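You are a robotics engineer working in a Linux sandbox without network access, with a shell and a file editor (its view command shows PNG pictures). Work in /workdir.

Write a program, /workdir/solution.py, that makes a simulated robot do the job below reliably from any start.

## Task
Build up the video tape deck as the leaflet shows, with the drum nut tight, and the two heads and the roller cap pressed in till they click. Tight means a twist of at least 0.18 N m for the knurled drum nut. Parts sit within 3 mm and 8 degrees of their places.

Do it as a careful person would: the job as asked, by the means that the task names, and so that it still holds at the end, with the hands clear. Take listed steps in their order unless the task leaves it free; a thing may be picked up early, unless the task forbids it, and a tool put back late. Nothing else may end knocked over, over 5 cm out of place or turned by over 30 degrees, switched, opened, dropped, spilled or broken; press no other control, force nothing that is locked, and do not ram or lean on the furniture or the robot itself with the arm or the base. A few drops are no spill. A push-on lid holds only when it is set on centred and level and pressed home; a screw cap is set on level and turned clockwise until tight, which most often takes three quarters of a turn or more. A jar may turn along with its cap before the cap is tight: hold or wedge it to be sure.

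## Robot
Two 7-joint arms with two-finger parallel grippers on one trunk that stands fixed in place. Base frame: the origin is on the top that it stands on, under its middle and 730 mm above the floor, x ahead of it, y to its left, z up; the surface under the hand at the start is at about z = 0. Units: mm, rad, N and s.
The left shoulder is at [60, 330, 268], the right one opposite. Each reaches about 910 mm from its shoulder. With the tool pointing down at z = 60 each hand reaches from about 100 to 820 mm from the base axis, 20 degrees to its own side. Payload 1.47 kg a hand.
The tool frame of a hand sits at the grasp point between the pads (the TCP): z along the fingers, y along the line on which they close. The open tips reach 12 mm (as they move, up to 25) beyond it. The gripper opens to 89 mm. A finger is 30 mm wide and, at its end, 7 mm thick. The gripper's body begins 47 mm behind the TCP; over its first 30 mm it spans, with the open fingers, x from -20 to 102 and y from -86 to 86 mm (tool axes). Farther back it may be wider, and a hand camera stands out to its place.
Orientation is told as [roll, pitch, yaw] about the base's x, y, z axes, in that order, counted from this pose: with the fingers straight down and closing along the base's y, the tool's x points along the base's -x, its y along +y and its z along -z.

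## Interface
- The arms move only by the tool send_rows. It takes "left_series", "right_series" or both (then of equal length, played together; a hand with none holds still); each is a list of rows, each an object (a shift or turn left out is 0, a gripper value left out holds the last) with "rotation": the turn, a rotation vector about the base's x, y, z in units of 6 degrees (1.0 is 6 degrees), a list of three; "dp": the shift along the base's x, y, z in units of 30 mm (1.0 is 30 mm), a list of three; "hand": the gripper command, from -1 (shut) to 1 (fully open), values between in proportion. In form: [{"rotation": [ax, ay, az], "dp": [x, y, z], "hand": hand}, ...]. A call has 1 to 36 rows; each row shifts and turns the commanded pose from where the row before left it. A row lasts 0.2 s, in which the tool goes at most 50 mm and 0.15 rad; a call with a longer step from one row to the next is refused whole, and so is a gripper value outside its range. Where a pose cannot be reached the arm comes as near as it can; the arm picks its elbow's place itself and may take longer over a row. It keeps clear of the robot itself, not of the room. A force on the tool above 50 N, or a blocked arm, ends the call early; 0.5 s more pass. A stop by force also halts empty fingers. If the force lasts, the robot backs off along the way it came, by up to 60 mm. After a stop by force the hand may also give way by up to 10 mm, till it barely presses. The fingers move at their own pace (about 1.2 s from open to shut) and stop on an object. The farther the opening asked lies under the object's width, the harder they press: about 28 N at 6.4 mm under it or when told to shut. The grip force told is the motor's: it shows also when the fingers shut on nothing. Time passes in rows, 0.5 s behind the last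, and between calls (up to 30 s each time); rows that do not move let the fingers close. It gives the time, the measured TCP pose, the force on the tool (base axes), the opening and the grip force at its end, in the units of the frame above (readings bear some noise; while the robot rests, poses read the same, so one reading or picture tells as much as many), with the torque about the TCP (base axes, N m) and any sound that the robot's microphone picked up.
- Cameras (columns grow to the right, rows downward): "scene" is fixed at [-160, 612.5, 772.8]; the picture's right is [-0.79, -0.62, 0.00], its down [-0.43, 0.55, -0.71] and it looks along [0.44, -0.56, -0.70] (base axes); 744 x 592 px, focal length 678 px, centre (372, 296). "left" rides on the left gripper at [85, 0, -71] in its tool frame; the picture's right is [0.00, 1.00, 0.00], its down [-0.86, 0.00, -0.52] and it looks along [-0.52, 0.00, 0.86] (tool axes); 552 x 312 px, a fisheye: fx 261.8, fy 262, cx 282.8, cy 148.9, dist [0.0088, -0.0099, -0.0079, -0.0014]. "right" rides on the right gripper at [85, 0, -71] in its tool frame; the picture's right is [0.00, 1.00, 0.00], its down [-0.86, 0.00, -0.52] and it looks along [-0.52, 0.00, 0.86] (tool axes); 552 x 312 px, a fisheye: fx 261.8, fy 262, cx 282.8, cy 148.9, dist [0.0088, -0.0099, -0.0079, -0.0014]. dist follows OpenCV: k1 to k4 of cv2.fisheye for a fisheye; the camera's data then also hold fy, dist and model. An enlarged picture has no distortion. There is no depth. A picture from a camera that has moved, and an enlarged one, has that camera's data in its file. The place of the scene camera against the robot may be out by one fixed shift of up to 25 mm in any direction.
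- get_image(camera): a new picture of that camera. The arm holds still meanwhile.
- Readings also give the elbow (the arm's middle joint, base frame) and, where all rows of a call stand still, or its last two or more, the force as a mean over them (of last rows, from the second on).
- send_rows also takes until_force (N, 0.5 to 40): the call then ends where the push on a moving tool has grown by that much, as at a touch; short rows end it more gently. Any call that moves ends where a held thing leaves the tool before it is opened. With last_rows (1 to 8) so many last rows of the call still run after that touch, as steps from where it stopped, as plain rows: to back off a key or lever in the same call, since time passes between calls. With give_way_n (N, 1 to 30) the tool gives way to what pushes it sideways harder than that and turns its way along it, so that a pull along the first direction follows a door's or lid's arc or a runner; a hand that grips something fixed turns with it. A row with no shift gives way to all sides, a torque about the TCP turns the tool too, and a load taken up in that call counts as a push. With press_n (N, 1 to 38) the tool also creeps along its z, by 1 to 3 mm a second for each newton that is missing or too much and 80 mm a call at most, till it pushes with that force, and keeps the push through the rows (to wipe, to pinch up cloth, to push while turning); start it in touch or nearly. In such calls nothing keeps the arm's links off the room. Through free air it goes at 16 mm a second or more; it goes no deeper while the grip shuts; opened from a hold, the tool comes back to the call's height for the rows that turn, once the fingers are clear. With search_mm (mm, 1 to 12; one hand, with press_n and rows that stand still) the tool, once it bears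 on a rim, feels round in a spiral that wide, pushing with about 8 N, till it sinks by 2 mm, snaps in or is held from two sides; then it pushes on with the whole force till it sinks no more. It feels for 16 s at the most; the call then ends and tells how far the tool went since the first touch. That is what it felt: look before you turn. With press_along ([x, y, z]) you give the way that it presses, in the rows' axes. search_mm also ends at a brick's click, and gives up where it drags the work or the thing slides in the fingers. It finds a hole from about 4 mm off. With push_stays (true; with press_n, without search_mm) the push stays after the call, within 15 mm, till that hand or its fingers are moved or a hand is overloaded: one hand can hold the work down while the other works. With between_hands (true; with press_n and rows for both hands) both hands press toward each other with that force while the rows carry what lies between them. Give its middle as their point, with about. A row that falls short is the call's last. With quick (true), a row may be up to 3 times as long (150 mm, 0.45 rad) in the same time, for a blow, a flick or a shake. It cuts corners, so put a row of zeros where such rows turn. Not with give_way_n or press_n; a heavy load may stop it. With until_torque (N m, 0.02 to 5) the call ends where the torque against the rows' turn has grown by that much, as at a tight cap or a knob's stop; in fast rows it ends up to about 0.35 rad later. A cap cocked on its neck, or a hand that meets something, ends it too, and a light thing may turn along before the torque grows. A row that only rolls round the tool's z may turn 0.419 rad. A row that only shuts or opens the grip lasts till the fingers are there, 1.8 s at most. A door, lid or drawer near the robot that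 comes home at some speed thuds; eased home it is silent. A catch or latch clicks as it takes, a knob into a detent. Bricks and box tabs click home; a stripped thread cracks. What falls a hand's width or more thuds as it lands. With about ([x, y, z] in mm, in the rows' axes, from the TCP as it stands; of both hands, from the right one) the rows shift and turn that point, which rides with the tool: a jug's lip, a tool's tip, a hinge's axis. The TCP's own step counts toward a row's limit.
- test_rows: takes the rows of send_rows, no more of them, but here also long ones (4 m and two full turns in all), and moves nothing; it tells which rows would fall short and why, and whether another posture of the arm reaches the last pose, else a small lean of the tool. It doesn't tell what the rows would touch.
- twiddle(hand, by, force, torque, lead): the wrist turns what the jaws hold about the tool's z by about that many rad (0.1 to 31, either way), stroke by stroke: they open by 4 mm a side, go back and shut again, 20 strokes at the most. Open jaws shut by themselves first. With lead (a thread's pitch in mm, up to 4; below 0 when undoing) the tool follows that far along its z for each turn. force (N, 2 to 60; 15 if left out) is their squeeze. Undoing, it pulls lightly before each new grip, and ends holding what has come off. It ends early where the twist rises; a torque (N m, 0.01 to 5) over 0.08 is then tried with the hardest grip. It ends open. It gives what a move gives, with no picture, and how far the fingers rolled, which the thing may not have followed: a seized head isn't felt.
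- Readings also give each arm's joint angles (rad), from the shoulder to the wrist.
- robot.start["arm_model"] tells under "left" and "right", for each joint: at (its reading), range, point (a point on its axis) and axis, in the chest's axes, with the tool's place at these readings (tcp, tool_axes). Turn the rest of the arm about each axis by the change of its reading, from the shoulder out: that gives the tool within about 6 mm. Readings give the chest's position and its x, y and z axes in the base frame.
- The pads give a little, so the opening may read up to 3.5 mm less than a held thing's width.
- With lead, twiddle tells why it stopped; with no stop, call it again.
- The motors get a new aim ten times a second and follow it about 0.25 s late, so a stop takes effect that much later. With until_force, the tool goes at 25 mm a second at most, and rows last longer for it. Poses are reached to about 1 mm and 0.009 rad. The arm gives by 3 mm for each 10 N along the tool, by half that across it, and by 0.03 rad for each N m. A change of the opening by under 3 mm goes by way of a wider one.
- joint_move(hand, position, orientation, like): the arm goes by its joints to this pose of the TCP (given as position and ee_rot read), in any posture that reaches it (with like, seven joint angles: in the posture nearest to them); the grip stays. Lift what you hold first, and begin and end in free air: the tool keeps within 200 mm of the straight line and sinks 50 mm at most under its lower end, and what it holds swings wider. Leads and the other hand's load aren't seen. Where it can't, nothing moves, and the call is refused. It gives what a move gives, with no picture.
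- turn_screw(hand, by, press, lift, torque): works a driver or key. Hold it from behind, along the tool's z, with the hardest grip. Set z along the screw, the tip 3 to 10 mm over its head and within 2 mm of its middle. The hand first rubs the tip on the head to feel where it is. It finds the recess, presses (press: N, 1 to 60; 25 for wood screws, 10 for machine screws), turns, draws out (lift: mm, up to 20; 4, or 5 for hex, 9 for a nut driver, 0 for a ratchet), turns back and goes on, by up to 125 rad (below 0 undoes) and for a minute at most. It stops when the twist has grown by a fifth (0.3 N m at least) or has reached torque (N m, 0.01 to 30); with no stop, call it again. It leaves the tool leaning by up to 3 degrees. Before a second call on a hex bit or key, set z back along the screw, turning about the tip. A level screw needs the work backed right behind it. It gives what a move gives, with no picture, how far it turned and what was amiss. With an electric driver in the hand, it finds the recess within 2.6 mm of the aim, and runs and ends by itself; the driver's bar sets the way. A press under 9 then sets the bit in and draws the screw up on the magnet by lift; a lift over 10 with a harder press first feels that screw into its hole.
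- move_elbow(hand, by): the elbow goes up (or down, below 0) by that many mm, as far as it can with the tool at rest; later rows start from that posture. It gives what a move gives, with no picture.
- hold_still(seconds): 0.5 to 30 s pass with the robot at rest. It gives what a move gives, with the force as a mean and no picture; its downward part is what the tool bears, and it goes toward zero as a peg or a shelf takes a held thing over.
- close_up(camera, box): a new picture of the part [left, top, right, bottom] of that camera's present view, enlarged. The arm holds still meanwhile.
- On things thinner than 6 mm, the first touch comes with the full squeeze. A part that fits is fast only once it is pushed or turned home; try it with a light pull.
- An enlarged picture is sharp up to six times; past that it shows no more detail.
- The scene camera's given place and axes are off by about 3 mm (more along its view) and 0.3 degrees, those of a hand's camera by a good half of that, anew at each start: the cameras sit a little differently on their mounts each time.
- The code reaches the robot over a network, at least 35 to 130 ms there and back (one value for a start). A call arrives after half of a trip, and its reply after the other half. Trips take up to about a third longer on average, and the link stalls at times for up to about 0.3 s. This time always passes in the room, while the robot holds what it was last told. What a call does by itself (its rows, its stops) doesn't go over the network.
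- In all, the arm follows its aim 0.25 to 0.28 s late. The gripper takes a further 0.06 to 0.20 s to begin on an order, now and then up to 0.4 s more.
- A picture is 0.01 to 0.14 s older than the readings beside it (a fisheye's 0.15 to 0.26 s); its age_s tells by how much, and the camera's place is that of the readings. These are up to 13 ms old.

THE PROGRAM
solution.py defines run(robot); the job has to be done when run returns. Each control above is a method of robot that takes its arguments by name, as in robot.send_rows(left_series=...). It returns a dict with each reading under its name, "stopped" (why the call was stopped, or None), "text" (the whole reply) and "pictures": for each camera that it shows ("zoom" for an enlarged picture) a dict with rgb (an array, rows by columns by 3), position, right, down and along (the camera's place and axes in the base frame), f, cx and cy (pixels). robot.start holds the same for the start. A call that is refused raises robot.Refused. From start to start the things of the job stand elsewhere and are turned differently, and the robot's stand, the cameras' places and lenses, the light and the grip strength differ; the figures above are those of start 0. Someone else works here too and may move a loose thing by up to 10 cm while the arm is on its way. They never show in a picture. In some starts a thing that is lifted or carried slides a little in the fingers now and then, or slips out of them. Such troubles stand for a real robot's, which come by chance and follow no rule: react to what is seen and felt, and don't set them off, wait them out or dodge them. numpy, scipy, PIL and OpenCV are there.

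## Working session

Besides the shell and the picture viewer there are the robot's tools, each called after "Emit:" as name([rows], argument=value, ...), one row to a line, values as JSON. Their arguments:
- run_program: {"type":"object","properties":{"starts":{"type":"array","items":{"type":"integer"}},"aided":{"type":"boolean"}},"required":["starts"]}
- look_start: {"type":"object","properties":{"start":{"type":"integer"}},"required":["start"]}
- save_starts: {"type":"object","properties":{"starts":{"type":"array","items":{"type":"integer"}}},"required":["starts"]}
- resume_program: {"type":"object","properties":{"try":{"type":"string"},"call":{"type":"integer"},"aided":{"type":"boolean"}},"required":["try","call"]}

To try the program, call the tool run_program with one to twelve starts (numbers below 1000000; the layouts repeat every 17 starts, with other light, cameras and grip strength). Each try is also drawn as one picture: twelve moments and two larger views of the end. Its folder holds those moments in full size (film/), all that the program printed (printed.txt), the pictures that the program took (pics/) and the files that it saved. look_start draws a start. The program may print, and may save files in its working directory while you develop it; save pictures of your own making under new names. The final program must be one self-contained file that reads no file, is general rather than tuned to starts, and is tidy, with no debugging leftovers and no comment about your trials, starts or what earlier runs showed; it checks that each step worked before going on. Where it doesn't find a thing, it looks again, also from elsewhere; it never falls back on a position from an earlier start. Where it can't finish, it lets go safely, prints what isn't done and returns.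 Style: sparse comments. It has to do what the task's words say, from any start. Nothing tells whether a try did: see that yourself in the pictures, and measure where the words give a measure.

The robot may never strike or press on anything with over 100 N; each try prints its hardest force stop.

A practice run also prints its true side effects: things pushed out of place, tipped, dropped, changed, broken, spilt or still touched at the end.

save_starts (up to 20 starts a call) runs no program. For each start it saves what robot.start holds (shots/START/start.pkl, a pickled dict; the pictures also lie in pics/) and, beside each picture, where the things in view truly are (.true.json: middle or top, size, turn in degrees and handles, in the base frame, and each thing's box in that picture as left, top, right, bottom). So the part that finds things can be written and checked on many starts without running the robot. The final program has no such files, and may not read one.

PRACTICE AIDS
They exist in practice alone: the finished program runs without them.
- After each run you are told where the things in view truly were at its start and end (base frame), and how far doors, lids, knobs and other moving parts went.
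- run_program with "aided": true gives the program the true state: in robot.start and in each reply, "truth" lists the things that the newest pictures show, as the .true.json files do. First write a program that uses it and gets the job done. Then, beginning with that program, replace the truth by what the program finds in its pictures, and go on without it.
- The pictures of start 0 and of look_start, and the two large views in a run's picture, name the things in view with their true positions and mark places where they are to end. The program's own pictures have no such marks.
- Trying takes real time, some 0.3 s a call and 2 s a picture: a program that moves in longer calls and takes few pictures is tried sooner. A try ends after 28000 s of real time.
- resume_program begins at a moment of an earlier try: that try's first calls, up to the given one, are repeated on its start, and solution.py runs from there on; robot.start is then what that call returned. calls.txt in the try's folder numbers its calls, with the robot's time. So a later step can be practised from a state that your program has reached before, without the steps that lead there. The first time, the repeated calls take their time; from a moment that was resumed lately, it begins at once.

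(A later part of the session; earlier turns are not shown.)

```bash
cd /workdir && cat src/a_head.py src/c_model.py src/d_arm.py
```

```text
"""Builds up the video tape deck as its leaflet shows. Lengths in mm, angles in rad."""
from contextlib import suppress
from itertools import product

import cv2
import numpy as np
from scipy import ndimage
from scipy.optimize import linear_sum_assignment
from scipy.spatial.transform import Rotation

UP = np.array([0., 0., 1.])
DOWN = np.diag([-1., 1., -1.])
DEG = np.pi / 180


class Trouble(Exception):
    """A step did not work out."""


class DeadEnd(Exception):
    """The job cannot go on."""


def unit(v):
    v = np.asarray(v, float)
    return v / (np.linalg.norm(v, axis=-1, keepdims=True) + 1e-12)


def wrap(a):
    return (a + np.pi) % (2 * np.pi) - np.pi


def rot_y(a):
    c, s, o = np.cos(a), np.sin(a), np.zeros_like(a, float)
    return np.stack([c, o, s, o, o + 1, o, -s, o, c], -1).reshape(np.shape(a) + (3, 3))


def rot_z(a):
    c, s, o = np.cos(a), np.sin(a), np.zeros_like(a, float)
    return np.stack([c, -s, o, s, c, o, o, o, o + 1], -1).reshape(np.shape(a) + (3, 3))


def turn(vector):
    return Rotation.from_rotvec(vector).as_matrix()


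def turn_vector(R):
    return Rotation.from_matrix(R).as_rotvec()


def align(a, b):
    """The least turn that takes direction a to direction b."""
    axis = np.cross(a, b)
    if np.linalg.norm(axis) < 1e-6:
        axis = np.cross(a, [.6, .8, .01]) * 1e-9
    return turn(axis / np.linalg.norm(axis) * np.arctan2(np.linalg.norm(axis), np.dot(a, b)))


def pose(p=(0, 0, 0), R=np.eye(3)):
    T = np.eye(4)
    T[:3, :3], T[:3, 3] = R, p
    return T


def inverse(T):
    return pose(-T[:3, :3].T @ T[:3, 3], T[:3, :3].T)


def apply(T, points):
    return np.asarray(points, float) @ T[:3, :3].T + T[:3, 3]


def shifted(T, by):
    return pose(T[:3, 3] + by, T[:3, :3])


def heading(T):
    return np.arctan2(T[1, 0], T[0, 0])


def lean(T):
    return np.arccos(np.clip(T[2, 2], -1, 1))


# ---------------------------------------------------------------- the deck and its parts

PLATE = 34.
POSTS = {  # x, y, radius and top of the collar, radius and top of the post
    'drum': (-22, 48, 24, 40, 4, 83), 'left guide': (-74, 22, 7, 39, 2, 60), 'right guide': (30, 14, 7, 39, 2, 60),
    'pinch': (104, 68, 8, 39, 3, 70), 'capstan': (88.4, 62, 5, 38, 1.75, 66), 'large gear': (92, 2, 6, 37, 3, 56),
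    'small gear': (92, -44, 6, 37, 3, 56), 'grey reel': (-72, -58, 6, 37, 2.5, 58), 'clutch wheel': (-27, -58, 6, 37, 3, 54),
    'black reel': (18, -58, 6, 37, 2.5, 58)}
SOCKETS = {'erase': (-108.3, 62, 7.2, 9.2), 'sound': (50, 74, 13.2, 9.2)}
SOCKET_TOP = 43.5


def deck_shape(with_plate, fitted=()):
    rounds = [(x, y, r, PLATE, top, 'brass') for x, y, r, top, _, _ in POSTS.values()]
    rounds += [(x, y, r, foot, top - 1.5, 'steel') for x, y, _, foot, r, top in POSTS.values()]
    blocks = [((-126.2, -30.3, PLATE + .3), (-103.9, 14, PLATE + 1.1), 'green')]
    blocks += [((-130.7, -95.7, PLATE - .8), (130.7, 95.7, PLATE), 'plate')] * with_plate
    for x, y, a, b in SOCKETS.values():
        for s in (-1, 1):
            x0, x1 = sorted((x + s * a, x + s * (a + 2.5)))
            y0, y1 = sorted((y + s * b, y + s * (b + 2.5)))
            blocks += [((x0, y - b - 2.5, PLATE), (x1, y + b + 2.5, SOCKET_TOP), 'black'),
                       ((x - a - 2.5, y0, PLATE), (x + a + 2.5, y1, SOCKET_TOP), 'black')]
    for part in fitted:
        x, y, z = seat = part.seat[:3, 3]
        rounds += [(x, y, r, z + z0, z + z1, 'part') for _, _, r, z0, z1 in part.shape.rounds]
        blocks += [(*(block + seat), 'part') for block in part.shape.blocks[:1]]
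    return Shape(rounds, blocks, gap=3)


def turned(body, faces=(), ends=()):
    """A round part: stacked (radius, z0, z1, colour), rings (radius, z, colour) on its faces and on both ends."""
    height = max(b[2] for b in body)
    rings = list(faces) + [(r, z, colour) for r, colour in ends for z in (0, height)]
    painted = [(r, z, z + .01 * (k + 1), colour) if z else (r, -.01 * (k + 1), 0, colour)
               for k, (r, z, colour) in enumerate(rings)]
    return Shape([(0, 0, *b) for b in list(body) + painted], gap=.9 + body[0][0] / 25)


def head(half, colour, bevel, face, marks):
    """A block with the same marks (half width, z0, z1) on both faces across the axis face."""
    blocks = [((-half[0], -half[1], 0), (*half, 30), colour)]
    for wide, z0, z1 in marks:
        for side in (-1, 1):
            low, high = np.array([-wide, -wide, z0]), np.array([wide, wide, z1])
            low[face], high[face] = side * half[face] + np.array([-.02, .02])
            blocks.append((low, high, 'mark'))
    return Shape(blocks=blocks, gap=1.3, bevel=bevel)


class Part:
    """A part: its shape, where it is gripped (half widths, heights), and its seat and entry height on the deck."""

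    def __init__(self, name, shape, half, zone, seat, entry, clicks=False, two_ended=False, screws=False, keel=None):
        self.name, self.shape, self.half, self.zone = name, shape, np.ones(2) * half, zone
        self.seat, self.entry = pose(seat), entry - seat[2]
        self.clicks, self.two_ended, self.screws = clicks, two_ended, screws
        self.keel = keel  # the lean of a wheel that rests upside down on its hub and rim
        self.round = len(shape.rounds) > 0
        self.height = shape.points[:, 2].max()
        self.radius = np.hypot(*shape.points[:, :2].T).max()
        self.bulk = np.hypot(self.radius, self.height / 2)
        self.flip = pose((0, 0, self.height), rot_y(np.pi))
        self.spins = np.array([pose(R=rot_z(a * DEG)) for a in range(0, 360, 15 if self.round else 180)])
        self.crisp = .37 if 'gear' in name else .62  # the share of its edges that a good picture shows
        self.T, self.lost_at = None, None
        self.handled, self.offered, self.fitted = False, False, False
        self.not_at, self.failed_grips, self.misread, self.moves = [], [], [], 0

    def lose(self, point):
        self.T, self.lost_at = None, point

    def middle(self, T=None):
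        return apply(self.T if T is None else T, [0, 0, self.height / 2])

    def resting(self, point, R):
        """The pose, turned by R, with the middle over point and the lowest edge at its height."""
        return pose([*(point - R[:, 2] * self.height / 2)[:2], point[2] - (self.shape.points @ R[2]).min()], R)


def parts_in_order():
    """The parts in the order of the leaflet's steps."""
    def on(post, above=0):
        x, y, _, collar, _, top = POSTS[post]
        return (x, y, collar + above), top

    def into(socket):
        return (*SOCKETS[socket][:2], PLATE), SOCKET_TOP

    def wheel(name, disc, hub, rings, hole):
        shape = turned([(disc[0], 0, *disc[1:]), (hub[0], disc[1], *hub[1:])], rings, [(hole, 'hole')])
        return Part(name, shape, hub[0], (11, hub[1]), *on(name), keel=np.arctan2(hub[1] - disc[1], hub[0] - disc[0]))

    sound = head((13, 9), 'mirror', 1.8, 1, [(2., 13.2, 15.6), (2., 25.2, 27.6)])
    erase = head((7, 9), 'red', 1.3, 0, [(3., 13, 27.4)])
    lower = turned([(28.9, 0, 18, 'steel')], [(20, 18, 'amber'), (8.9, 18, 'steel')], [(4.4, 'hole')])
    upper = turned([(28.9, 0, 16, 'mirror')], [(24, 16, 'green'), (11, 16, 'mirror')], [(4.5, 'hole')])
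    nut = turned([(7.5, 0, 4, 'brass'), (13.2, 4, 14, 'brass')], [], [(4.5, 'hole')])
    pinch = turned([(10.8, 0, 22, 'black')], [], [(5.4, 'brass'), (3.5, 'hole')])
    cap = turned([(8, 0, 10.6, 'yellow'), (6.7, 10.6, 12, 'yellow')])
    guide = turned([(7.4, 0, 2.3, 'brass'), (6.5, 2.3, 22.7, 'ivory'), (7.4, 22.7, 25, 'brass')], [], [(3.3, 'hole')])
    return [
        Part('sound head', sound, (13, 9), (14, 30), *into('sound'), clicks=True),
        Part('erase head', erase, (7, 9), (14, 30), *into('erase'), clicks=True),
        Part('lower drum', lower, 29, (4, 18), *on('drum')),
        Part('head drum', upper, 29, (4, 16), *on('drum', 18)),
        Part('drum nut', nut, 13, (4, 14), *on('drum', 34), screws=True),
        Part('pinch roller', pinch, 11, (6, 22), *on('pinch'), two_ended=True),
        Part('roller cap', cap, 8, (3, 11), *on('pinch', 22), clicks=True),
        Part('guide roller', guide, 7.5, (8, 25), *on('left guide'), two_ended=True),
        Part('guide roller', guide, 7.5, (8, 25), *on('right guide'), two_ended=True),
        wheel('small gear', (16.7, 8, 'blue'), (7.9, 20, 'blue'), [(11, 8, 'blue')], 3.3),
        wheel('large gear', (27.5, 8, 'ivory'), (7.9, 20, 'ivory'), [(22.2, 8, 'ivory')], 3.3),
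        wheel('clutch wheel', (19.3, 8.8, 'black'), (7.7, 20, 'orange'), [(15, 8.8, 'orange'), (15, 0, 'orange')], 3.3),
        wheel('black reel', (24.9, 8.3, 'black'), (8.3, 26, 'black'), [(19.9, 8.3, 'steel'), (14, 8.3, 'black')], 2.8),
        wheel('grey reel', (24.9, 8.3, 'grey'), (8.3, 26, 'grey'), [(19.9, 8.3, 'steel'), (14, 8.3, 'grey')], 2.8)]


FITTINGS = deck_shape(False)


# ---------------------------------------------------------------- the arms' geometry

UPPER, FORE, WRIST = np.array([52.5, 0, 293]), np.array([-77.5, 0, 342.5]), np.array([-76, 0, 246.8])
FLIP = np.diag([-1., -1., 1.])
LINKS = [  # link, two ends and radius of each capsule of the right arm; the left is its mirror image
    (0, (0, 0, -220), (0, 0, -100), 52), (0, (0, -20, -50), (0, -25, 0), 50), (0, (0, 10, 0), (0, 40, 0), 52),
    (1, (0, 85, 0), (0, 85, 100), 50), (1, (0, 40, 120), (0, 0, 135), 50),
    (2, (0, 0, 180), (30, 0, 260), 48), (2, (52, 20, 293), (52, -45, 293), 48),
    (3, (0, -87, 0), (-70, -85, 60), 48), (3, (-77, -40, 70), (-77, 0, 75), 48), (3, (-77, 0, 110), (-77, 0, 185), 47),
    (4, (0, -25, -130), (0, -62, -85), 34), (4, (0, -62, -55), (0, -55, 0), 39),
    (5, (0, -20, 0), (0, 18, 0), 42), (5, (-35, 10, -12), (-76, 0, -36), 41), (5, (-76, 0, 0), (-76, 0, 70), 40)]
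LINK_PLAY = np.array([0, 6, 18, 18, 10, 6, 0])  # the robot picks its elbow's place itself


def balls_along(a, b, radius, gap):
    a, b = np.array(a, float), np.array(b, float)
    centres = np.linspace(a, b, int(np.ceil(np.linalg.norm(b - a) / gap)) + 1)
    return np.c_[centres, np.full(len(centres), radius)]


def hand_balls(width):
    """Balls (x, y, z, radius in tool axes) that cover the hand at this opening."""
    tip, half = tip_reach(width), width / 2
    balls = [balls_along((0, 0, -165), (0, 0, -140), 41, 25), balls_along((0, -16, -115), (0, 16, -115), 35, 32),
             balls_along((0, -24, -88), (0, 24, -88), 30, 24), balls_along((0, -30, -66), (0, 30, -66), 24, 20),
             balls_along((70, 0, -88), (40, 0, -120), 13, 16), [[87, 0, -72, 25]]]
    for s in (-1, 1):
        balls.append([[-41, s * 6, -91, 16], [-41, s * 6, -106, 16], [0, s * 42, -161, 15]])
        balls.append(balls_along((-12, s * (half + 3.5), tip - 3), (12, s * (half + 3.5), tip - 3), 4, 6))
        for z in (14, 26, 38):
            balls.append(balls_along((-9, s * (half + 7), tip - z), (9, s * (half + 7), tip - z), 7.5, 9))
        balls.append(balls_along((0, s * (half + 10), tip - 55), (0, s * (half + 25), tip - 77), 19, 28))
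        balls.append([[0, s * (half + 13), tip - 92, 17]])
    return np.vstack(balls)


class Solids:
    """Boxes and upright cylinders that the arms have to keep clear of."""

    def __init__(self):
        self.boxes, self.cylinders = [], []

    def add_box(self, low, high, T=np.eye(4)):
        low, high = np.array(low, float), np.array(high, float)
        self.boxes.append((inverse(T @ pose((low + high) / 2)), (high - low) / 2))

    def add_cylinder(self, x, y, radius, top):
        self.cylinders.append((x, y, radius, top))

    def add_shape(self, shape, T):
        for x, y, r, z0, z1 in shape.rounds[shape.rounds[:, 4] - shape.rounds[:, 3] > 1]:
            if lean(T) < .03:
                top = apply(T, [x, y, z1])
                self.add_cylinder(top[0], top[1], r, top[2])
            else:
                self.add_box((x - r, y - r, z0), (x + r, y + r, z1), T)
        for low, high in shape.blocks[np.ptp(shape.blocks, axis=1).min(1) > .5]:
            self.add_box(low, high, T)

    def distance(self, points):
        flat = points.reshape(-1, 3)
        best = np.full(len(flat), 200.)
        low = np.flatnonzero(flat[:, 2] < 180)
        near = flat[low]
        for T, half in self.boxes:
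            among = slice(None) if half.max() > 160 or half[2] > 30 else low
            d = abs(apply(T, flat[among])) - half
            outside = np.maximum(d, 0)
            inside = np.minimum(np.maximum(np.maximum(d[:, 0], d[:, 1]), d[:, 2]), 0)
            best[among] = np.minimum(best[among], np.sqrt(np.einsum('ij,ij->i', outside, outside)) + inside)
        for x, y, radius, top in self.cylinders:
            a, b = np.hypot(near[:, 0] - x, near[:, 1] - y) - radius, near[:, 2] - top
            best[low] = np.minimum(best[low], np.where((a > 0) & (b > 0), np.hypot(a, b), np.maximum(a, b)))
        return best.reshape(points.shape[:-1])

    def hides(self, eye, points):
        return (self.distance(points + np.linspace(0, .7, 12)[:, None, None] * (eye - points)) < 0).any(0)


def bent_back(q):
    """How far the wrist is bent back; the robot does not keep to such postures in a joint move."""
    return np.maximum(-q[..., 5], 0) * np.maximum(1.5 - abs(q[..., 4]), 0)


class Arm:
    """Kinematics and shape of one arm."""

    def __init__(self, side, start):
        model = start['arm_model'][side]
        self.side = side
        self.shoulder = np.array(model['point'][0]) + start['chest position']
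        self.mirror = round(model['axis'][0][2])
        self.sign = np.array([self.mirror, 1.] * 4)[:7]
        self.low, self.high = np.array(model['range']).T
        self.links = [np.vstack([balls_along(a, b, r, 42) for k, a, b, r in LINKS if k == link])
                      * [1, self.mirror, 1, 1] for link in range(6)]

    def frames(self, q):
        q = np.atleast_2d(q) * self.sign
        R = [rot_z(q[:, 0])]
        for j in range(1, 7):
            R.append(R[-1] @ (rot_y if j % 2 else rot_z)(q[:, j]))
        R[6] = R[6] @ FLIP
        shoulder = np.tile(self.shoulder, (len(q), 1))
        elbow = shoulder + R[2] @ UPPER
        wrist = elbow + R[3] @ FORE
        return R, [shoulder, shoulder, shoulder, elbow, wrist, wrist, wrist + R[5] @ WRIST]

    def tool(self, q):
        R, t = self.frames(q)
        return pose(t[6][0], R[6][0])

    def postures(self, poses, steps=72):
        """All postures that reach these tool poses, sampled over the last joint, and which pose each is for."""
        poses = np.asarray(poses)
        index = np.repeat(np.arange(len(poses)), steps)
        q7 = np.tile(np.linspace(-2.85, 2.85, steps), len(poses))
        R6 = (poses[:, :3, :3] @ FLIP)[index] @ rot_z(-q7)
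        d = poses[index, :3, 3] - R6 @ WRIST - self.shoulder
        a, b = np.linalg.norm(UPPER), np.linalg.norm(FORE)
        bend = ((d * d).sum(1) - a * a - b * b) / (2 * a * b)
        q4 = np.arctan2(UPPER[0], UPPER[2]) - np.arctan2(FORE[0], FORE[2]) + np.arccos(bend.clip(-1, 1))
        v4, v6 = rot_y(-q4) @ UPPER + FORE, np.einsum('nji,nj->ni', R6, d)
        k = v4[:, 2] / np.hypot(v6[:, 0], v6[:, 2])
        ok = (abs(bend) < .99) & (abs(k) < 1)
        index, q4, q7, R6, v4, v6, k = (v[ok] for v in (index, q4, q7, R6, v4, v6, k))
        found, owner = [], []
        for s6 in (1, -1):
            q6 = wrap(s6 * np.arccos(k) - np.arctan2(v6[:, 0], v6[:, 2]))
            u = np.einsum('nij,nj->ni', rot_y(q6), v6)
            q5 = wrap(np.arctan2(0, v4[:, 0]) - np.arctan2(u[:, 1], u[:, 0]))
            M = R6 @ rot_y(-q6) @ rot_z(-q5) @ rot_y(-q4)
            for s in (1, -1):
                q = np.stack([np.arctan2(s * M[:, 1, 2], s * M[:, 0, 2]), s * np.arccos(M[:, 2, 2].clip(-1, 1)),
                              np.arctan2(s * M[:, 2, 1], -s * M[:, 2, 0]), q4, q5, q6, q7], 1) * self.sign
                keep = self.room_to_limits(q) > .12
                found.append(q[keep])
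                owner.append(index[keep])
        return np.concatenate(found), np.concatenate(owner)

    def room_to_limits(self, q):
        return np.minimum(q - self.low, self.high - q).min(-1)

    def strain(self, q):
        """A cost that grows near the joints' limits, in twisted postures and where the arm steers badly."""
        room = self.room_to_limits(q)
        stiff = np.maximum(.35 - abs(q[..., 1]), 0) + np.maximum(.35 - abs(np.sin(q[..., 5])), 0)
        twisted = np.maximum(abs(q[..., :4]) - [2.3, 1.05, 2.1, 2.5], 0) @ [2, 4, 4, 3]
        return np.where(room > .1, 5 * np.maximum(.45 - room, 0) + 2 * stiff + twisted + 8 * bent_back(q), np.inf)

    def follow(self, q, goals, steps=8):
        """The postures along straight tool moves from q to goals, as the robot's least-motion rule gives them."""
        q, goals = np.array(q, ndmin=2), np.array(goals, ndmin=3)
        R, t = self.frames(q)
        p0, R0 = t[6], R[6]
        twist = turn_vector(goals[:, :3, :3] @ R0.transpose(0, 2, 1))
        trail = []
        for share in np.r_[1:steps + 1, steps] / steps:
            aim = turn(twist * share) @ R0
            error = np.c_[(p0 + (goals[:, :3, 3] - p0) * share - t[6]) / 1000, turn_vector(aim @ R[6].transpose(0, 2, 1))]
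            axes = np.stack([R[j][:, :, 1 if j % 2 else 2] * self.sign[j] for j in range(7)], 1)
            J = np.concatenate([np.cross(axes, t[6][:, None] - np.stack(t, 1)) / 1000, axes], 2)
            q = q + (J @ np.linalg.solve(J.transpose(0, 2, 1) @ J + 1e-5 * np.eye(6), error[..., None]))[..., 0]
            R, t = self.frames(q)
            trail.append(q)
        return np.stack(trail, 1), np.linalg.norm(t[6] - goals[:, :3, 3], axis=1)

    def balls(self, q, hand):
        """Centres (posture, ball, 3), radii and link numbers of the balls that cover arm and hand."""
        R, t = self.frames(q)
        shapes = self.links + [hand]
        centres = [s[:, :3] @ R[j].transpose(0, 2, 1) + t[j][:, None] for j, s in enumerate(shapes)]
        return (np.concatenate(centres, 1), np.concatenate([s[:, 3] for s in shapes]),
                np.repeat(np.arange(7), [len(s) for s in shapes]))


def ball_gap(a, ra, b, rb):
    """Least gap, for each posture, between two sets of balls."""
    square = (a * a).sum(-1)[..., :, None] + (b * b).sum(-1)[..., None, :] - 2 * a @ np.swapaxes(b, -1, -2)
    return (np.sqrt(np.maximum(square, 0)) - ra[:, None] - rb).min((-1, -2))


class Space:
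    """Where one arm, with its hand and load, may go among the solids and the other arm."""

    def __init__(self, arm, hand, solids, other, loaded, play):
        self.arm, self.hand, self.solids, self.other, self.play = arm, hand, solids, other, play
        self.ceiling, self.stride = (380, .9) if loaded else (540, np.inf)

    def clearance(self, q):
        shape = np.shape(q)[:-1]
        q = np.reshape(q, (-1, 7))
        return np.concatenate([[]] + [self.gaps(q[first:first + 100]) for first in range(0, len(q), 100)]).reshape(shape)

    def gaps(self, q):
        c, r, link = self.arm.balls(q, self.hand)
        moving = link > 0
        gap = (self.solids.distance(c[:, moving]) - r[moving] - self.play * LINK_PLAY[link[moving]]).min(1)
        bulky = (r > 12) | (np.arange(len(r)) % 4 == 0)
        gap = np.minimum(gap, ball_gap(c[:, moving & bulky], r[moving & bulky], *self.other) - 25)
        for first, second, slack in ((link < 2, link > 3, 8), (link < 4, link == 6, 8), (link < 1, link == 3, 0),
                                     (link < 1, link == 6, 16 + 15 * self.play), (link == 4, (link == 6) & (r < 35), 0)):
            gap = np.minimum(gap, ball_gap(c[:, first], r[first], c[:, second & bulky], r[second & bulky]) - slack)
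        return gap

    def out_of_bounds(self, q):
        """How far the tool is above or behind the space in front of the robot, or the wrist bent back."""
        tcp = self.arm.frames(q)[1][6]
        return np.maximum(np.maximum(tcp[:, 2] - self.ceiling, 100 - tcp[:, 0]), 200 * bent_back(q))

    def passable(self, a, b, margin):
        """Whether the straight joint move from a to b is clear."""
        q = np.linspace(a, b, int(abs(b - a).max() / .05) + 3)
        out = self.out_of_bounds(q)
        if out.max() > max(out[0], out[-1]) + 40 or len(q) > 12 and self.clearance(q[3:-3:5]).min() < min(margin, 0):
            return False
        gap = self.clearance(q)
        way = np.linspace(0, abs(b - a).max(), len(q))
        needed = np.minimum(margin, np.minimum(gap[0] - 2 + 20 * way, gap[-1] - 2 + 20 * way[::-1]))
        return bool((gap >= needed).all())

    def lifted(self, q):
        """The postures near q in which the tool is a little higher, and a little nearer to the front's middle."""
        T = self.arm.tool(q)
        inward = unit(np.array([380, self.arm.shoulder[1] * .6, T[2, 3]]) - T[:3, 3])
        goals = [shifted(T, UP * up + inward * aside) for up, aside in ((70, 0), (70, 70), (160, 40), (0, 90))]
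        return list(self.arm.follow([q] * len(goals), goals)[0][:, -1])

    def route(self, start, goal, rounds, seed=0, margin=15):
        """Postures after start, joined by clear joint moves, that end at goal; none if no way is found."""
        if self.passable(start, goal, margin):
            return self.legs(start, goal)
        rng = np.random.default_rng(seed)
        trees = [[[start]], [[goal]]]
        middle = (start + goal) / 2
        middle[5] = 1.3 if bent_back(middle) else middle[5]
        aims = [self.lifted(middle) + self.lifted(start), self.lifted(goal)]
        for attempt in range(rounds):
            side = attempt % 2
            mine, theirs = trees[side], trees[1 - side]
            spread = min(.15 + attempt / 300, 1)
            q = aims[side].pop(0) if aims[side] else start + (goal - start) * rng.random() + rng.normal(size=7) * spread
            branch = min(mine, key=lambda path: np.linalg.norm(path[-1] - q))
            if self.arm.strain(q) > 2.5 or self.out_of_bounds(q)[0] or self.clearance(q) < margin:
                continue
            if self.passable(branch[-1], q, margin):
                mine.append(branch + [q])
                for far in sorted(theirs, key=lambda path: np.linalg.norm(path[-1] - q))[:3]:
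                    if self.passable(q, far[-1], margin):
                        path = mine[-1] + far[::-1]
                        return self.shorten(path[::-1] if side else path, margin)
        return []

    def shorten(self, path, margin):
        kept, i = [], 0
        while i < len(path) - 1:
            j = next(j for j in range(len(path) - 1, i, -1) if j == i + 1 or self.passable(path[i], path[j], margin))
            kept += self.legs(path[i], path[j])
            i = j
        return kept

    def legs(self, a, b):
        """The joint move from a to b, cut into pieces on which the tool keeps near a straight line."""
        tcp = self.arm.frames(np.linspace(a, b, 17))[1][6]
        share = ((tcp - tcp[0]) @ unit(tcp[-1] - tcp[0])).clip(0, np.linalg.norm(tcp[-1] - tcp[0]))
        astray = np.linalg.norm(tcp - tcp[0] - share[:, None] * unit(tcp[-1] - tcp[0]), axis=1)
        if astray.max() < 130 and tcp[:, 2].min() > min(tcp[0, 2], tcp[-1, 2]) - 30 and abs(b - a).max() < self.stride:
            return [b]
        return self.legs(a, (a + b) / 2) + self.legs((a + b) / 2, b)
```

```bash
cd /workdir && cat src/e_hand.py src/h_cell.py
```

```text
# ---------------------------------------------------------------- moving a hand

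SAFE_HEIGHT = 92.


def viewer(target, distance, azimuth, elevation):
    """The tool pose from which the camera sees target, along this direction, a little above its own axis."""
    flat = np.array([np.cos(azimuth), np.sin(azimuth), 0])
    ahead = flat * np.cos(elevation) - UP * np.sin(elevation)
    right = np.cross(flat, UP)
    R = np.c_[right, np.cross(ahead, right), ahead] @ turn([-8 * DEG, 0, 0])
    return pose(target - distance * ahead, R) @ inverse(CAMERA_ON_TOOL)


def must_pass(stopped):
    if stopped:
        raise Trouble(stopped.split(';')[0])


class Hand:
    """One arm with its gripper and camera."""

    def __init__(self, cell, side):
        self.cell, self.side = cell, side
        self.arm = Arm(side, cell.reading)
        self.lens = cell.reading['pictures'][side]
        self.mount, self.calibrated, self.mat = np.eye(4), False, None
        self.part, self.held, self.hold = None, None, None
        self.other, self.parked = None, False
        self.aim = self.tool

    def read(self, name):
        return np.array(self.cell.reading[f'{self.side}_{name}'], float)

    @property
    def q(self):
        return self.read('joint angles')

    @property
    def width(self):
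        return float(self.read('width'))

    @property
    def tool(self):
        return pose(self.read('position'), Rotation.from_euler('xyz', self.read('ee_rot')).as_matrix() @ DOWN)

    def balls(self):
        load = [np.r_[self.part.middle(self.held), self.part.bulk]] if self.part else []
        return np.vstack([hand_balls(self.width), *load])

    def space(self, solids, balls):
        centres, radii, _ = self.other.arm.balls(self.other.q, self.other.balls())
        other = centres[0][radii > 12], radii[radii > 12]
        return Space(self.arm, balls, solids, other, self.part is not None, self.cell.play)

    def send(self, rows, goal=None, **options):
        """Sends rows that lead to goal. The arm stops a little off its aim each time, so the aim is kept track of."""
        reply = self.cell.command('send_rows', **{self.side + '_series': rows}, **options)
        goal, tool = self.aim if goal is None else goal, self.tool
        miss = tool[:3, 3] - goal[:3, 3]
        if reply['stopped'] or 'press_n' in options:
            way = UP if 'press_n' in options else unit(goal[:3, 3] - self.aim[:3, 3])
            goal = shifted(goal, way * (miss @ way))
            miss = tool[:3, 3] - goal[:3, 3]
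        turned_off = np.linalg.norm(turn_vector(goal[:3, :3].T @ tool[:3, :3])) > .012
        self.aim = tool if turned_off or np.linalg.norm(miss) > 2.5 else shifted(goal, miss / 6)
        return reply

    def grip(self, width):
        return self.send([{'hand': float(np.clip(width / 44.5 - 1, -1, 1))}, {}])

    def press(self, force, rows=6):
        """Presses straight down, and tells whether something clicked."""
        reply = self.send([{}] * rows, press_n=force, press_along=[0, 0, -1])
        return any(word in str(reply.get('heard')) for word in ('snap', 'click'))

    def glide(self, goal, step=20., sweep=.08, **options):
        """Moves the tool straight to goal, step mm and sweep rad to a row, and tells why it stopped short, if it did."""
        while True:
            shift, twist = goal[:3, 3] - self.aim[:3, 3], turn_vector(goal[:3, :3] @ self.aim[:3, :3].T)
            count = int(max(np.linalg.norm(shift) / step, np.linalg.norm(twist) / sweep)) + 1
            row = {'dp': (shift / count / 30).tolist(), 'rotation': (twist / count / (6 * DEG)).tolist()}
            share, before = min(36 / count, 1), self.tool
            stopped = self.send([row] * min(count, 36), nudge(self.aim, np.r_[shift, twist] * share), **options)['stopped']
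            if stopped or count <= 36 or np.allclose(before, self.tool, atol=.3):
                return stopped

    def creep(self, goal):
        """Moves to goal near things, and gives up at a touch."""
        for _ in range(2):
            must_pass(self.glide(goal, 5, .04, until_force=5))
            if np.linalg.norm((self.tool - goal)[:3, 3]) < 3.5 and np.linalg.norm((self.tool - goal)[:3, :3]) < .06:
                return
        raise Trouble('the hand does not get to its place')

    def rise(self, above=SAFE_HEIGHT):
        """Lifts the hand straight up into free air."""
        goal = raised(self.aim, self.balls(), above)
        if goal[2, 3] > self.aim[2, 3] + 3:
            must_pass(self.glide(goal, 5, until_force=12))

    def settle(self, goal, within=.5):
        """Brings the tool to goal, trying until it has come to rest close to it."""
        for attempt in range(10):
            must_pass(self.glide(goal, 8))
            miss = self.tool[:3, 3] - goal[:3, 3]
            if np.linalg.norm(miss * [1, 1, .4]) < within + .04 * attempt:
                return
        if np.linalg.norm(miss) > 2.5:
            raise Trouble('the hand does not get to its place')

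    def options(self, paths, costs, solids, balls, toll):
        """(cost, path number, posture at its first pose) for straight paths that the arm can follow, best first.
        The toll for getting into a posture counts for the choice, but isn't part of the cost."""
        order, found = np.argsort(costs)[:min(np.isfinite(costs).sum(), 160)], []
        for first in range(0, len(order), 32):
            if not found or with_toll(found, toll)[0][0] > costs[order[first]] + 2:
                found += self.options_among(order[first:first + 32], paths, costs, self.space(solids, balls), toll)
        return sorted(found, key=lambda option: option[0] + toll(option[2]))

    def options_among(self, chosen, paths, costs, space, toll):
        q, index = self.arm.postures(paths[chosen, -1], 40)
        index = chosen[index]
        cost = costs[index] + toll(q) + self.arm.strain(q)
        keep = np.argsort(cost)[:900]
        gap = space.clearance(q[keep])
        order = np.argsort(cost[keep] + crowding(gap))[:min(60, (gap > 3).sum())]
        q, index, gap = q[keep][order], index[keep][order], gap[order]
        strain = self.arm.strain(q)
        for leg in range(paths.shape[1] - 2, -1, -1):
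            if len(q):
                trail, miss = self.arm.follow(q, paths[index, leg], 5)
                gap = np.where(miss < .5, np.minimum(gap, space.clearance(trail[:, :5]).min(1)), -1)
                strain = np.maximum(strain, self.arm.strain(trail).max(1))
                q = trail[:, -1]
        cost = costs[index] + strain + crowding(gap)
        return [(cost[k], index[k], q[k]) for k in np.flatnonzero(np.isfinite(cost))]

    def toll(self):
        return effort(self.q, self.part is not None)

    def travel(self, options):
        """Takes the arm through free air to the best of the options that it can get to; gives its path number."""
        space = self.space(self.cell.room.solids(SAFE_HEIGHT), self.balls())
        options = with_toll([o for o in options if space.clearance(o[2]) > 1], self.toll())
        near = [o for o in options[:12] if o[0] < options[0][0] + 1]
        tries = [(o, 0) for o in near] + [(o, 60) for o in near[:4]] + [(o, 500) for o in options[:2] + options[4::6][:10]]
        for seed, ((_, index, goal), rounds) in enumerate(tries):
            path = space.route(self.q, goal, rounds, seed)
            self.parked &= not path
            if path and all(self.swing(q) for q in path):
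                return index
        raise Trouble(f'the {self.side} arm finds no free way')

    def swing(self, q, cuts=3):
        """Moves the joints to q; a move that the robot refuses, as it would swing a load too far, is cut in two."""
        T = self.arm.tool(q)
        try:
            reply = self.cell.command('joint_move', hand=self.side, position=T[:3, 3].tolist(), like=q.tolist(),
                                      orientation=Rotation.from_matrix(T[:3, :3] @ DOWN).as_euler('xyz').tolist())
        except self.cell.robot.Refused:
            return cuts > 0 and self.swing((self.q + q) / 2, cuts - 1) and self.swing(q, cuts - 1)
        self.aim = self.tool if reply['stopped'] else pose(self.tool[:3, 3], T[:3, :3])
        must_pass(reply['stopped'])
        return abs(self.q - q).max() < .3

    def free_options(self, poses, costs=None):
        solids, balls, poses = self.cell.room.solids(SAFE_HEIGHT), self.balls(), np.array(poses)
        costs = np.zeros(len(poses)) if costs is None else np.array(costs, float)
        return self.options(poses[:, None], costs + crowding(hand_gap(solids, balls, poses)), solids, balls, self.toll())

    def park_options(self):
        side = np.sign(self.arm.shoulder[1])
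        return self.free_options([pose((x, side * y, 520), rot_z(a * DEG) @ DOWN)
                                  for x, y in ((230, 380), (300, 350)) for a in range(0, 360, 45)])

    def look(self, target, size):
        """An enlarged picture, about size mm across, around target."""
        self.cell.rest()
        v = apply(inverse(self.tool @ CAMERA_ON_TOOL), target)
        lens, aside = self.lens, np.hypot(v[0], v[1]) + 1e-9
        frame = np.array(np.shape(lens['rgb'])[1::-1], float)
        half = np.clip(np.arctan2(size / 2, np.linalg.norm(v)) * lens['f'], 30, frame[1] / 2)
        middle = np.array([lens['cx'], lens['cy']]) + lens['f'] * np.arctan2(aside, v[2]) * v[:2] / aside
        middle = np.clip(middle, half, frame - half)
        reply = self.cell.robot.close_up(camera=self.side, box=np.r_[middle - half, middle + half].tolist())
        return View(reply['pictures']['zoom'], self.tool, self.width, self.mount, self.links(self.q), self.mat)

    def links(self, q):
        """Centres and radii of the balls that cover this arm, at q, and the other arm with its hand."""
        centres, radii, link = self.arm.balls(q, self.balls())
        theirs, their_radii, _ = self.other.arm.balls(self.other.q, self.other.balls())
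        return np.vstack([centres[0][link < 6], theirs[0]]), np.r_[radii[link < 6], their_radii]

    def view_options(self, target, size, choices, solids):
        """Options for seeing target from these (distance, azimuth, elevation, cost), with the arms out of the way."""
        poses = np.array([viewer(target, *choice[:3]) for choice in choices])
        eyes = (poses @ CAMERA_ON_TOOL)[:, :3, 3]
        rays = target + unit(eyes - target)[:, None] * np.arange(25, 200, 8)[:, None]
        costs = np.array([choice[3] for choice in choices]) + np.maximum(15 - solids.distance(rays).min(1), 0) / 4
        field = np.vstack([target + circle(size * share, count) for share, count in ((.1, 3), (.3, 8), (.5, 12))])
        return [(cost + 12 * behind_balls(eyes[k], field, *self.links(q)).mean(), k, q)
                for cost, k, q in self.free_options(poses, costs)]


def effort(start, loaded):
    """The cost of getting from the posture start to another; with a load, the wrist should not have to swing over."""
    def toll(q):
        change = abs(q - start)
        return (.35 if loaded else .25) * np.linalg.norm(change, axis=-1) + (change[..., 4] > 2) * (8 if loaded else .6)
    return toll


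def with_toll(options, toll):
    return sorted([(cost + toll(q), k, q) for cost, k, q in options], key=lambda option: option[0])


def raised(T, balls, above=SAFE_HEIGHT):
    """T, lifted if need be until the balls are in free air."""
    return shifted(T, UP * max(above + 12 - (apply(T, balls[:, :3])[:, 2] - balls[:, 3]).min(), 0))


def hand_gap(solids, balls, poses):
    """The least gap between the solids and the balls of a hand at each of these poses."""
    centres = balls[:, :3] @ poses[:, :3, :3].transpose(0, 2, 1) + poses[:, None, :3, 3]
    return (solids.distance(centres) - balls[:, 3]).min(1)


def crowding(gap):
    return np.where(gap > 3, np.maximum(35 - gap, 0) ** 2 / 400, np.inf)


# ---------------------------------------------------------------- looking round

class Cell:
    """The robot, and what it knows of the room and the parts."""

    def __init__(self, robot):
        self.robot, self.reading, self.resting = robot, robot.start, False
        self.room, self.parts, self.surveys, self.overview = Room(), parts_in_order(), 0, []
        self.hands = [Hand(self, 'left'), Hand(self, 'right')]
        self.hands[0].other, self.hands[1].other = self.hands[::-1]
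        self.hand, self.play = self.hands[1], 1.

    def command(self, name, **arguments):
        self.reading, self.resting = getattr(self.robot, name)(**arguments), name == 'hold_still'
        return self.reading

    def rest(self):
        if not self.resting:
            self.command('hold_still', seconds=.5)

    def park(self, hand):
        if not hand.parked:
            hand.travel(hand.park_options())
            hand.parked = True

    def park_both(self):
        try:
            self.park(self.hand)
        except Trouble:
            self.park(self.hand.other)
            self.park(self.hand)
        self.park(self.hand.other)

    def draw_in(self):
        """Parks the arms well inside the room at the start; a hand by or beyond the shelf first rises over it."""
        narrow, wide = self.room, Room()
        for hand in self.hands:
            if hand_gap(narrow.solids(), hand.balls(), hand.tool[None]) < 50:
                hand.rise(SHELF_TOP + 10)
            (centres,), radii, _ = hand.arm.balls(hand.q, hand.balls())
            wide.left = max(wide.left, (centres[:, 1] + radii)[centres[:, 2] - radii < SHELF_TOP].max() + 10)
            wide.right = min(wide.right, (centres[:, 1] - radii).min() - 10)
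        for hand in self.hands[::-1] * 2:
            if not hand.parked:
                options, self.room = hand.park_options(), wide
                with suppress(Trouble):
                    hand.travel(options)
                    hand.parked = True
                self.room = narrow
        self.room = narrow if self.hand.parked and self.hand.other.parked else wide

    def use(self, hand):
        """Makes this the working hand; the other one gets out of the way."""
        self.park(hand.other)
        self.hand = hand
        return hand

    def hands_for(self, point):
        return sorted(self.hands, key=lambda hand: abs(point[1] - hand.arm.shoulder[1]) - 150 * (hand is self.hand))

    def things(self, but=None):
        """Shapes and poses of the deck's fittings and of the parts that stand about or are fitted."""
        parts = [(p.shape, self.room.deck @ p.seat if p.fitted else p.T) for p in self.parts if p is not but]
        return [(FITTINGS, self.room.deck)] + [(shape, T) for shape, T in parts if T is not None]

    def obstacles(self, but=None):
        solids = self.room.solids()
        for board in self.room.boards:
            solids.add_box((-110, -150, 0), (110, 150, BOARD_TOP), board)
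        solids.add_box((-135, -100, 0), (135, 100, PLATE), self.room.deck)
        for shape, T in self.things(but):
            solids.add_shape(shape, T)
        return solids

    def view(self, target, size, choices, solids=Solids()):
        """A picture of target from the best of these (distance, azimuth, elevation, cost)."""
        self.hand.travel(self.hand.view_options(target, min(size, 380 if size > 200 else 60), choices, solids))
        return self.hand.look(target, size)

    def tiles(self, points):
        """Wide pictures from above these points, as far as the working hand gets there."""
        choices = [(distance, a * DEG, elevation * DEG, cost) for a in range(0, 360, 90)
                   for distance, elevation, cost in ((400, 90, 0), (420, 78, .4), (450, 66, 1.2))]
        views = []
        for x, y in points:
            try:
                views.append(self.view(np.array([x, y, 10.]), 380, choices))
            except Trouble:
                continue
        if not views:
            raise Trouble('the hand gets to no place to look from')
        return views

    def survey(self):
        """Looks over the whole table, each time from other places, for the boards, the deck and the loose parts."""
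        shift = circle(35 * min(self.surveys, 1), 5)[2 * self.surveys % 5]
        points = [(170, 350), (170, 110), (470, 110), (470, 350)] + [(640, 340)] * min(self.surveys, 1)
        self.surveys += 1
        seen = {}
        for hand in (self.hand, self.hand.other):
            side = np.sign(self.use(hand).arm.shoulder[1])
            seen[hand] = self.tiles([(x + shift[0], side * y + shift[1]) for x, y in points])
            if not hand.calibrated:
                hand.mat = mat_colour(seen[hand])
            for view in seen[hand]:
                view.mat = hand.mat
        views = sum(seen.values(), [])
        if self.room.deck is None:
            self.room.measure(views)
        self.room.find_deck(views)
        for hand in (self.hand, self.hand.other):
            if not hand.calibrated:
                self.calibrate(self.use(hand))
                for view in seen[hand]:
                    view.T = view.tool @ CAMERA_ON_TOOL @ hand.mount
        self.room.find_boards(views)
        self.overview = views
        self.find_parts([part for part in self.parts if not part.fitted])

    def find_parts(self, sought):
        """Looks for these parts in the latest wide pictures."""
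        room = self.room
        for part in sought:
            part.T = None
        fixed = room.solids(-50, 52)
        for y0, y1 in (room.left - 16, room.left), (room.right, room.right + 14):
            fixed.add_box((-200, y0, 0), (900, y1, 70))
        if not any(part.handled for part in sought):
            fixed.add_box((-135, -100, 0), (135, 100, PLATE), room.deck)
        for view in self.overview:
            view.covers, view.maps = view.covers[:1] + [(fixed, np.eye(4))] + self.things(), {}
        free = (fixed.distance(np.dstack([PLAN_X, PLAN_Y, 0 * PLAN_X + 20])) > 4) & (PLAN_X > room.back)
        for part in self.parts:
            if part.T is not None and not part.fitted:
                free &= ~near_on_plan(part.middle(), part.radius)
        share_out(sought, self.overview, room, free & (PLAN_Y < room.left - 22) & (PLAN_Y > room.right + 20))

    def search(self, part, attempt):
        """Looks for a part: round where it was lost, then all over the table; in between, for the next best sighting."""
        if attempt < 2 and part.lost_at is not None:
            if attempt == 0:
                self.use(self.hands_for(part.lost_at)[0])
                self.overview = self.tiles(part.lost_at[:2] + circle(45, 2)[:, :2])
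            self.find_parts([part])
        elif attempt % 3 == 2 or not self.overview:
            self.survey()
        else:
            self.find_parts([part])

    def find_deck(self):
        """Looks for the deck round the place where it was."""
        self.room.find_deck(self.tiles(self.room.deck[:2, 3] + circle(70, 3)[:, :2]))

    def calibrate(self, hand):
        """Finds how the camera sits on the hand, from pictures of the deck from four sides."""
        for attempt in range(4):
            target, views = apply(self.room.deck, [0, 0, PLATE]), []
            for side in range(20 * attempt, 360, 90):
                choices = [((side + a) * DEG, e * DEG, abs(a) / 20 + (e - 62) / 10) for a in range(-60, 61, 20) for e in (62, 72, 82, 95)]
                hand.travel(hand.free_options([viewer(target, 270, a, e) for a, e, _ in choices], [c[2] for c in choices]))
                views.append(hand.look(target, 300))
            deck, mount = fit_mount(self.room.assembly, self.room.deck, views)
            if min(support(self.room.assembly, deck, [view]) for view in views) > .42:
                self.room.deck, hand.mount, hand.calibrated = deck, mount, True
                return
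            self.find_deck()
        raise Trouble('the camera cannot be matched to the deck')

    def inspect(self, part):
        """Settles a loose part's pose from two close pictures; gives these, or none if the part isn't there."""
        solids, views = self.obstacles(part), []
        point, reach = part.middle(), 12
        for heights in ((230, 88, 0), (260, 76, .6), (300, 64, 1.5)), ((220, 52, 0), (250, 60, .5), (300, 50, .8), (300, 70, 2)):
            choices = [(d, a * DEG, e * DEG, cost + self.view_cost(part, views, a * DEG, e * DEG))
                       for d, e, cost in heights for a in range(0, 360, 20)]
            views.append(self.view(point, 110, choices, solids))
            views[-1].covers += [(shape, T) for shape, T in self.things(part) if shape is FITTINGS or np.linalg.norm(T[:3, 3] - point) < 150]
            part.T, share, edges = pin_down(part, views, point, reach, self.room, 1)
            if len(views) > 1 and share > .2 and (share < .62 or edges < .85 * part.crisp or part.misread):
                part.T, share, edges = pin_down(part, views, point, reach, self.room, 2)
            needed = part.crisp * (.2 + .2 * len(views)) * max(1 - .03 * len(part.not_at), .75)
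            if share < .24 + .05 * len(views) or edges < needed or stands_free(part, part.T, views[0], self.room) < .3:
                part.not_at.append(point)
                part.lose(point)
                return []
            point, reach = part.middle(), 6
        return views

    @staticmethod
    def view_cost(part, views, azimuth, elevation):
        """A second picture should come from another side than the first, and show a head's marks."""
        if not views:
            return 0
        back = UP * np.sin(elevation) - np.array([np.cos(azimuth), np.sin(azimuth), 0]) * np.cos(elevation)
        first = unit(views[0].eye - part.middle())
        cost = max(30 - np.arccos(min(back @ first, 1)) / DEG, 0) / 5
        if not part.round:
            face = part.T[:3, np.ptp(part.shape.blocks[-1], axis=0).argmin()]
            cost += 10 * max(.55 - max(abs(face @ back), abs(face @ first)), 0)
        return cost


def fit_mount(shape, deck, views):
    """The deck's pose and the camera's true seat on its mount, from views of the deck from several sides."""
    mount = np.eye(4)
    slack = np.array([50, 50, .02, 1e-4, 1e-4, 1, 2, 2, 3, .004, .004, .004])
    for reach in (5, 4, 4, 3, 3, 2, 2, 1.5, 1, .7, .5, .4, .3, .3):
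        rows, sides = [np.diag(1 / slack)], [-np.r_[np.zeros(6), mount[:3, 3], turn_vector(mount[:3, :3])] / slack]
        for view in views:
            a, b, points = edge_equations(shape, deck, view, view.edges(shape, deck), reach)
            pull = a[:, :3] @ view.T[:3, :3]
            rows.append(np.c_[a, -pull, -np.cross(apply(inverse(view.T), points), pull)])
            sides.append(b)
        a = np.vstack(rows)
        step = np.linalg.solve(a.T @ a, a.T @ np.concatenate(sides))
        deck, mount = level(nudge(deck, step[:6])), mount @ pose(step[6:9], turn(step[9:]))
        for view in views:
            view.T = view.tool @ CAMERA_ON_TOOL @ mount
    return deck, mount
```

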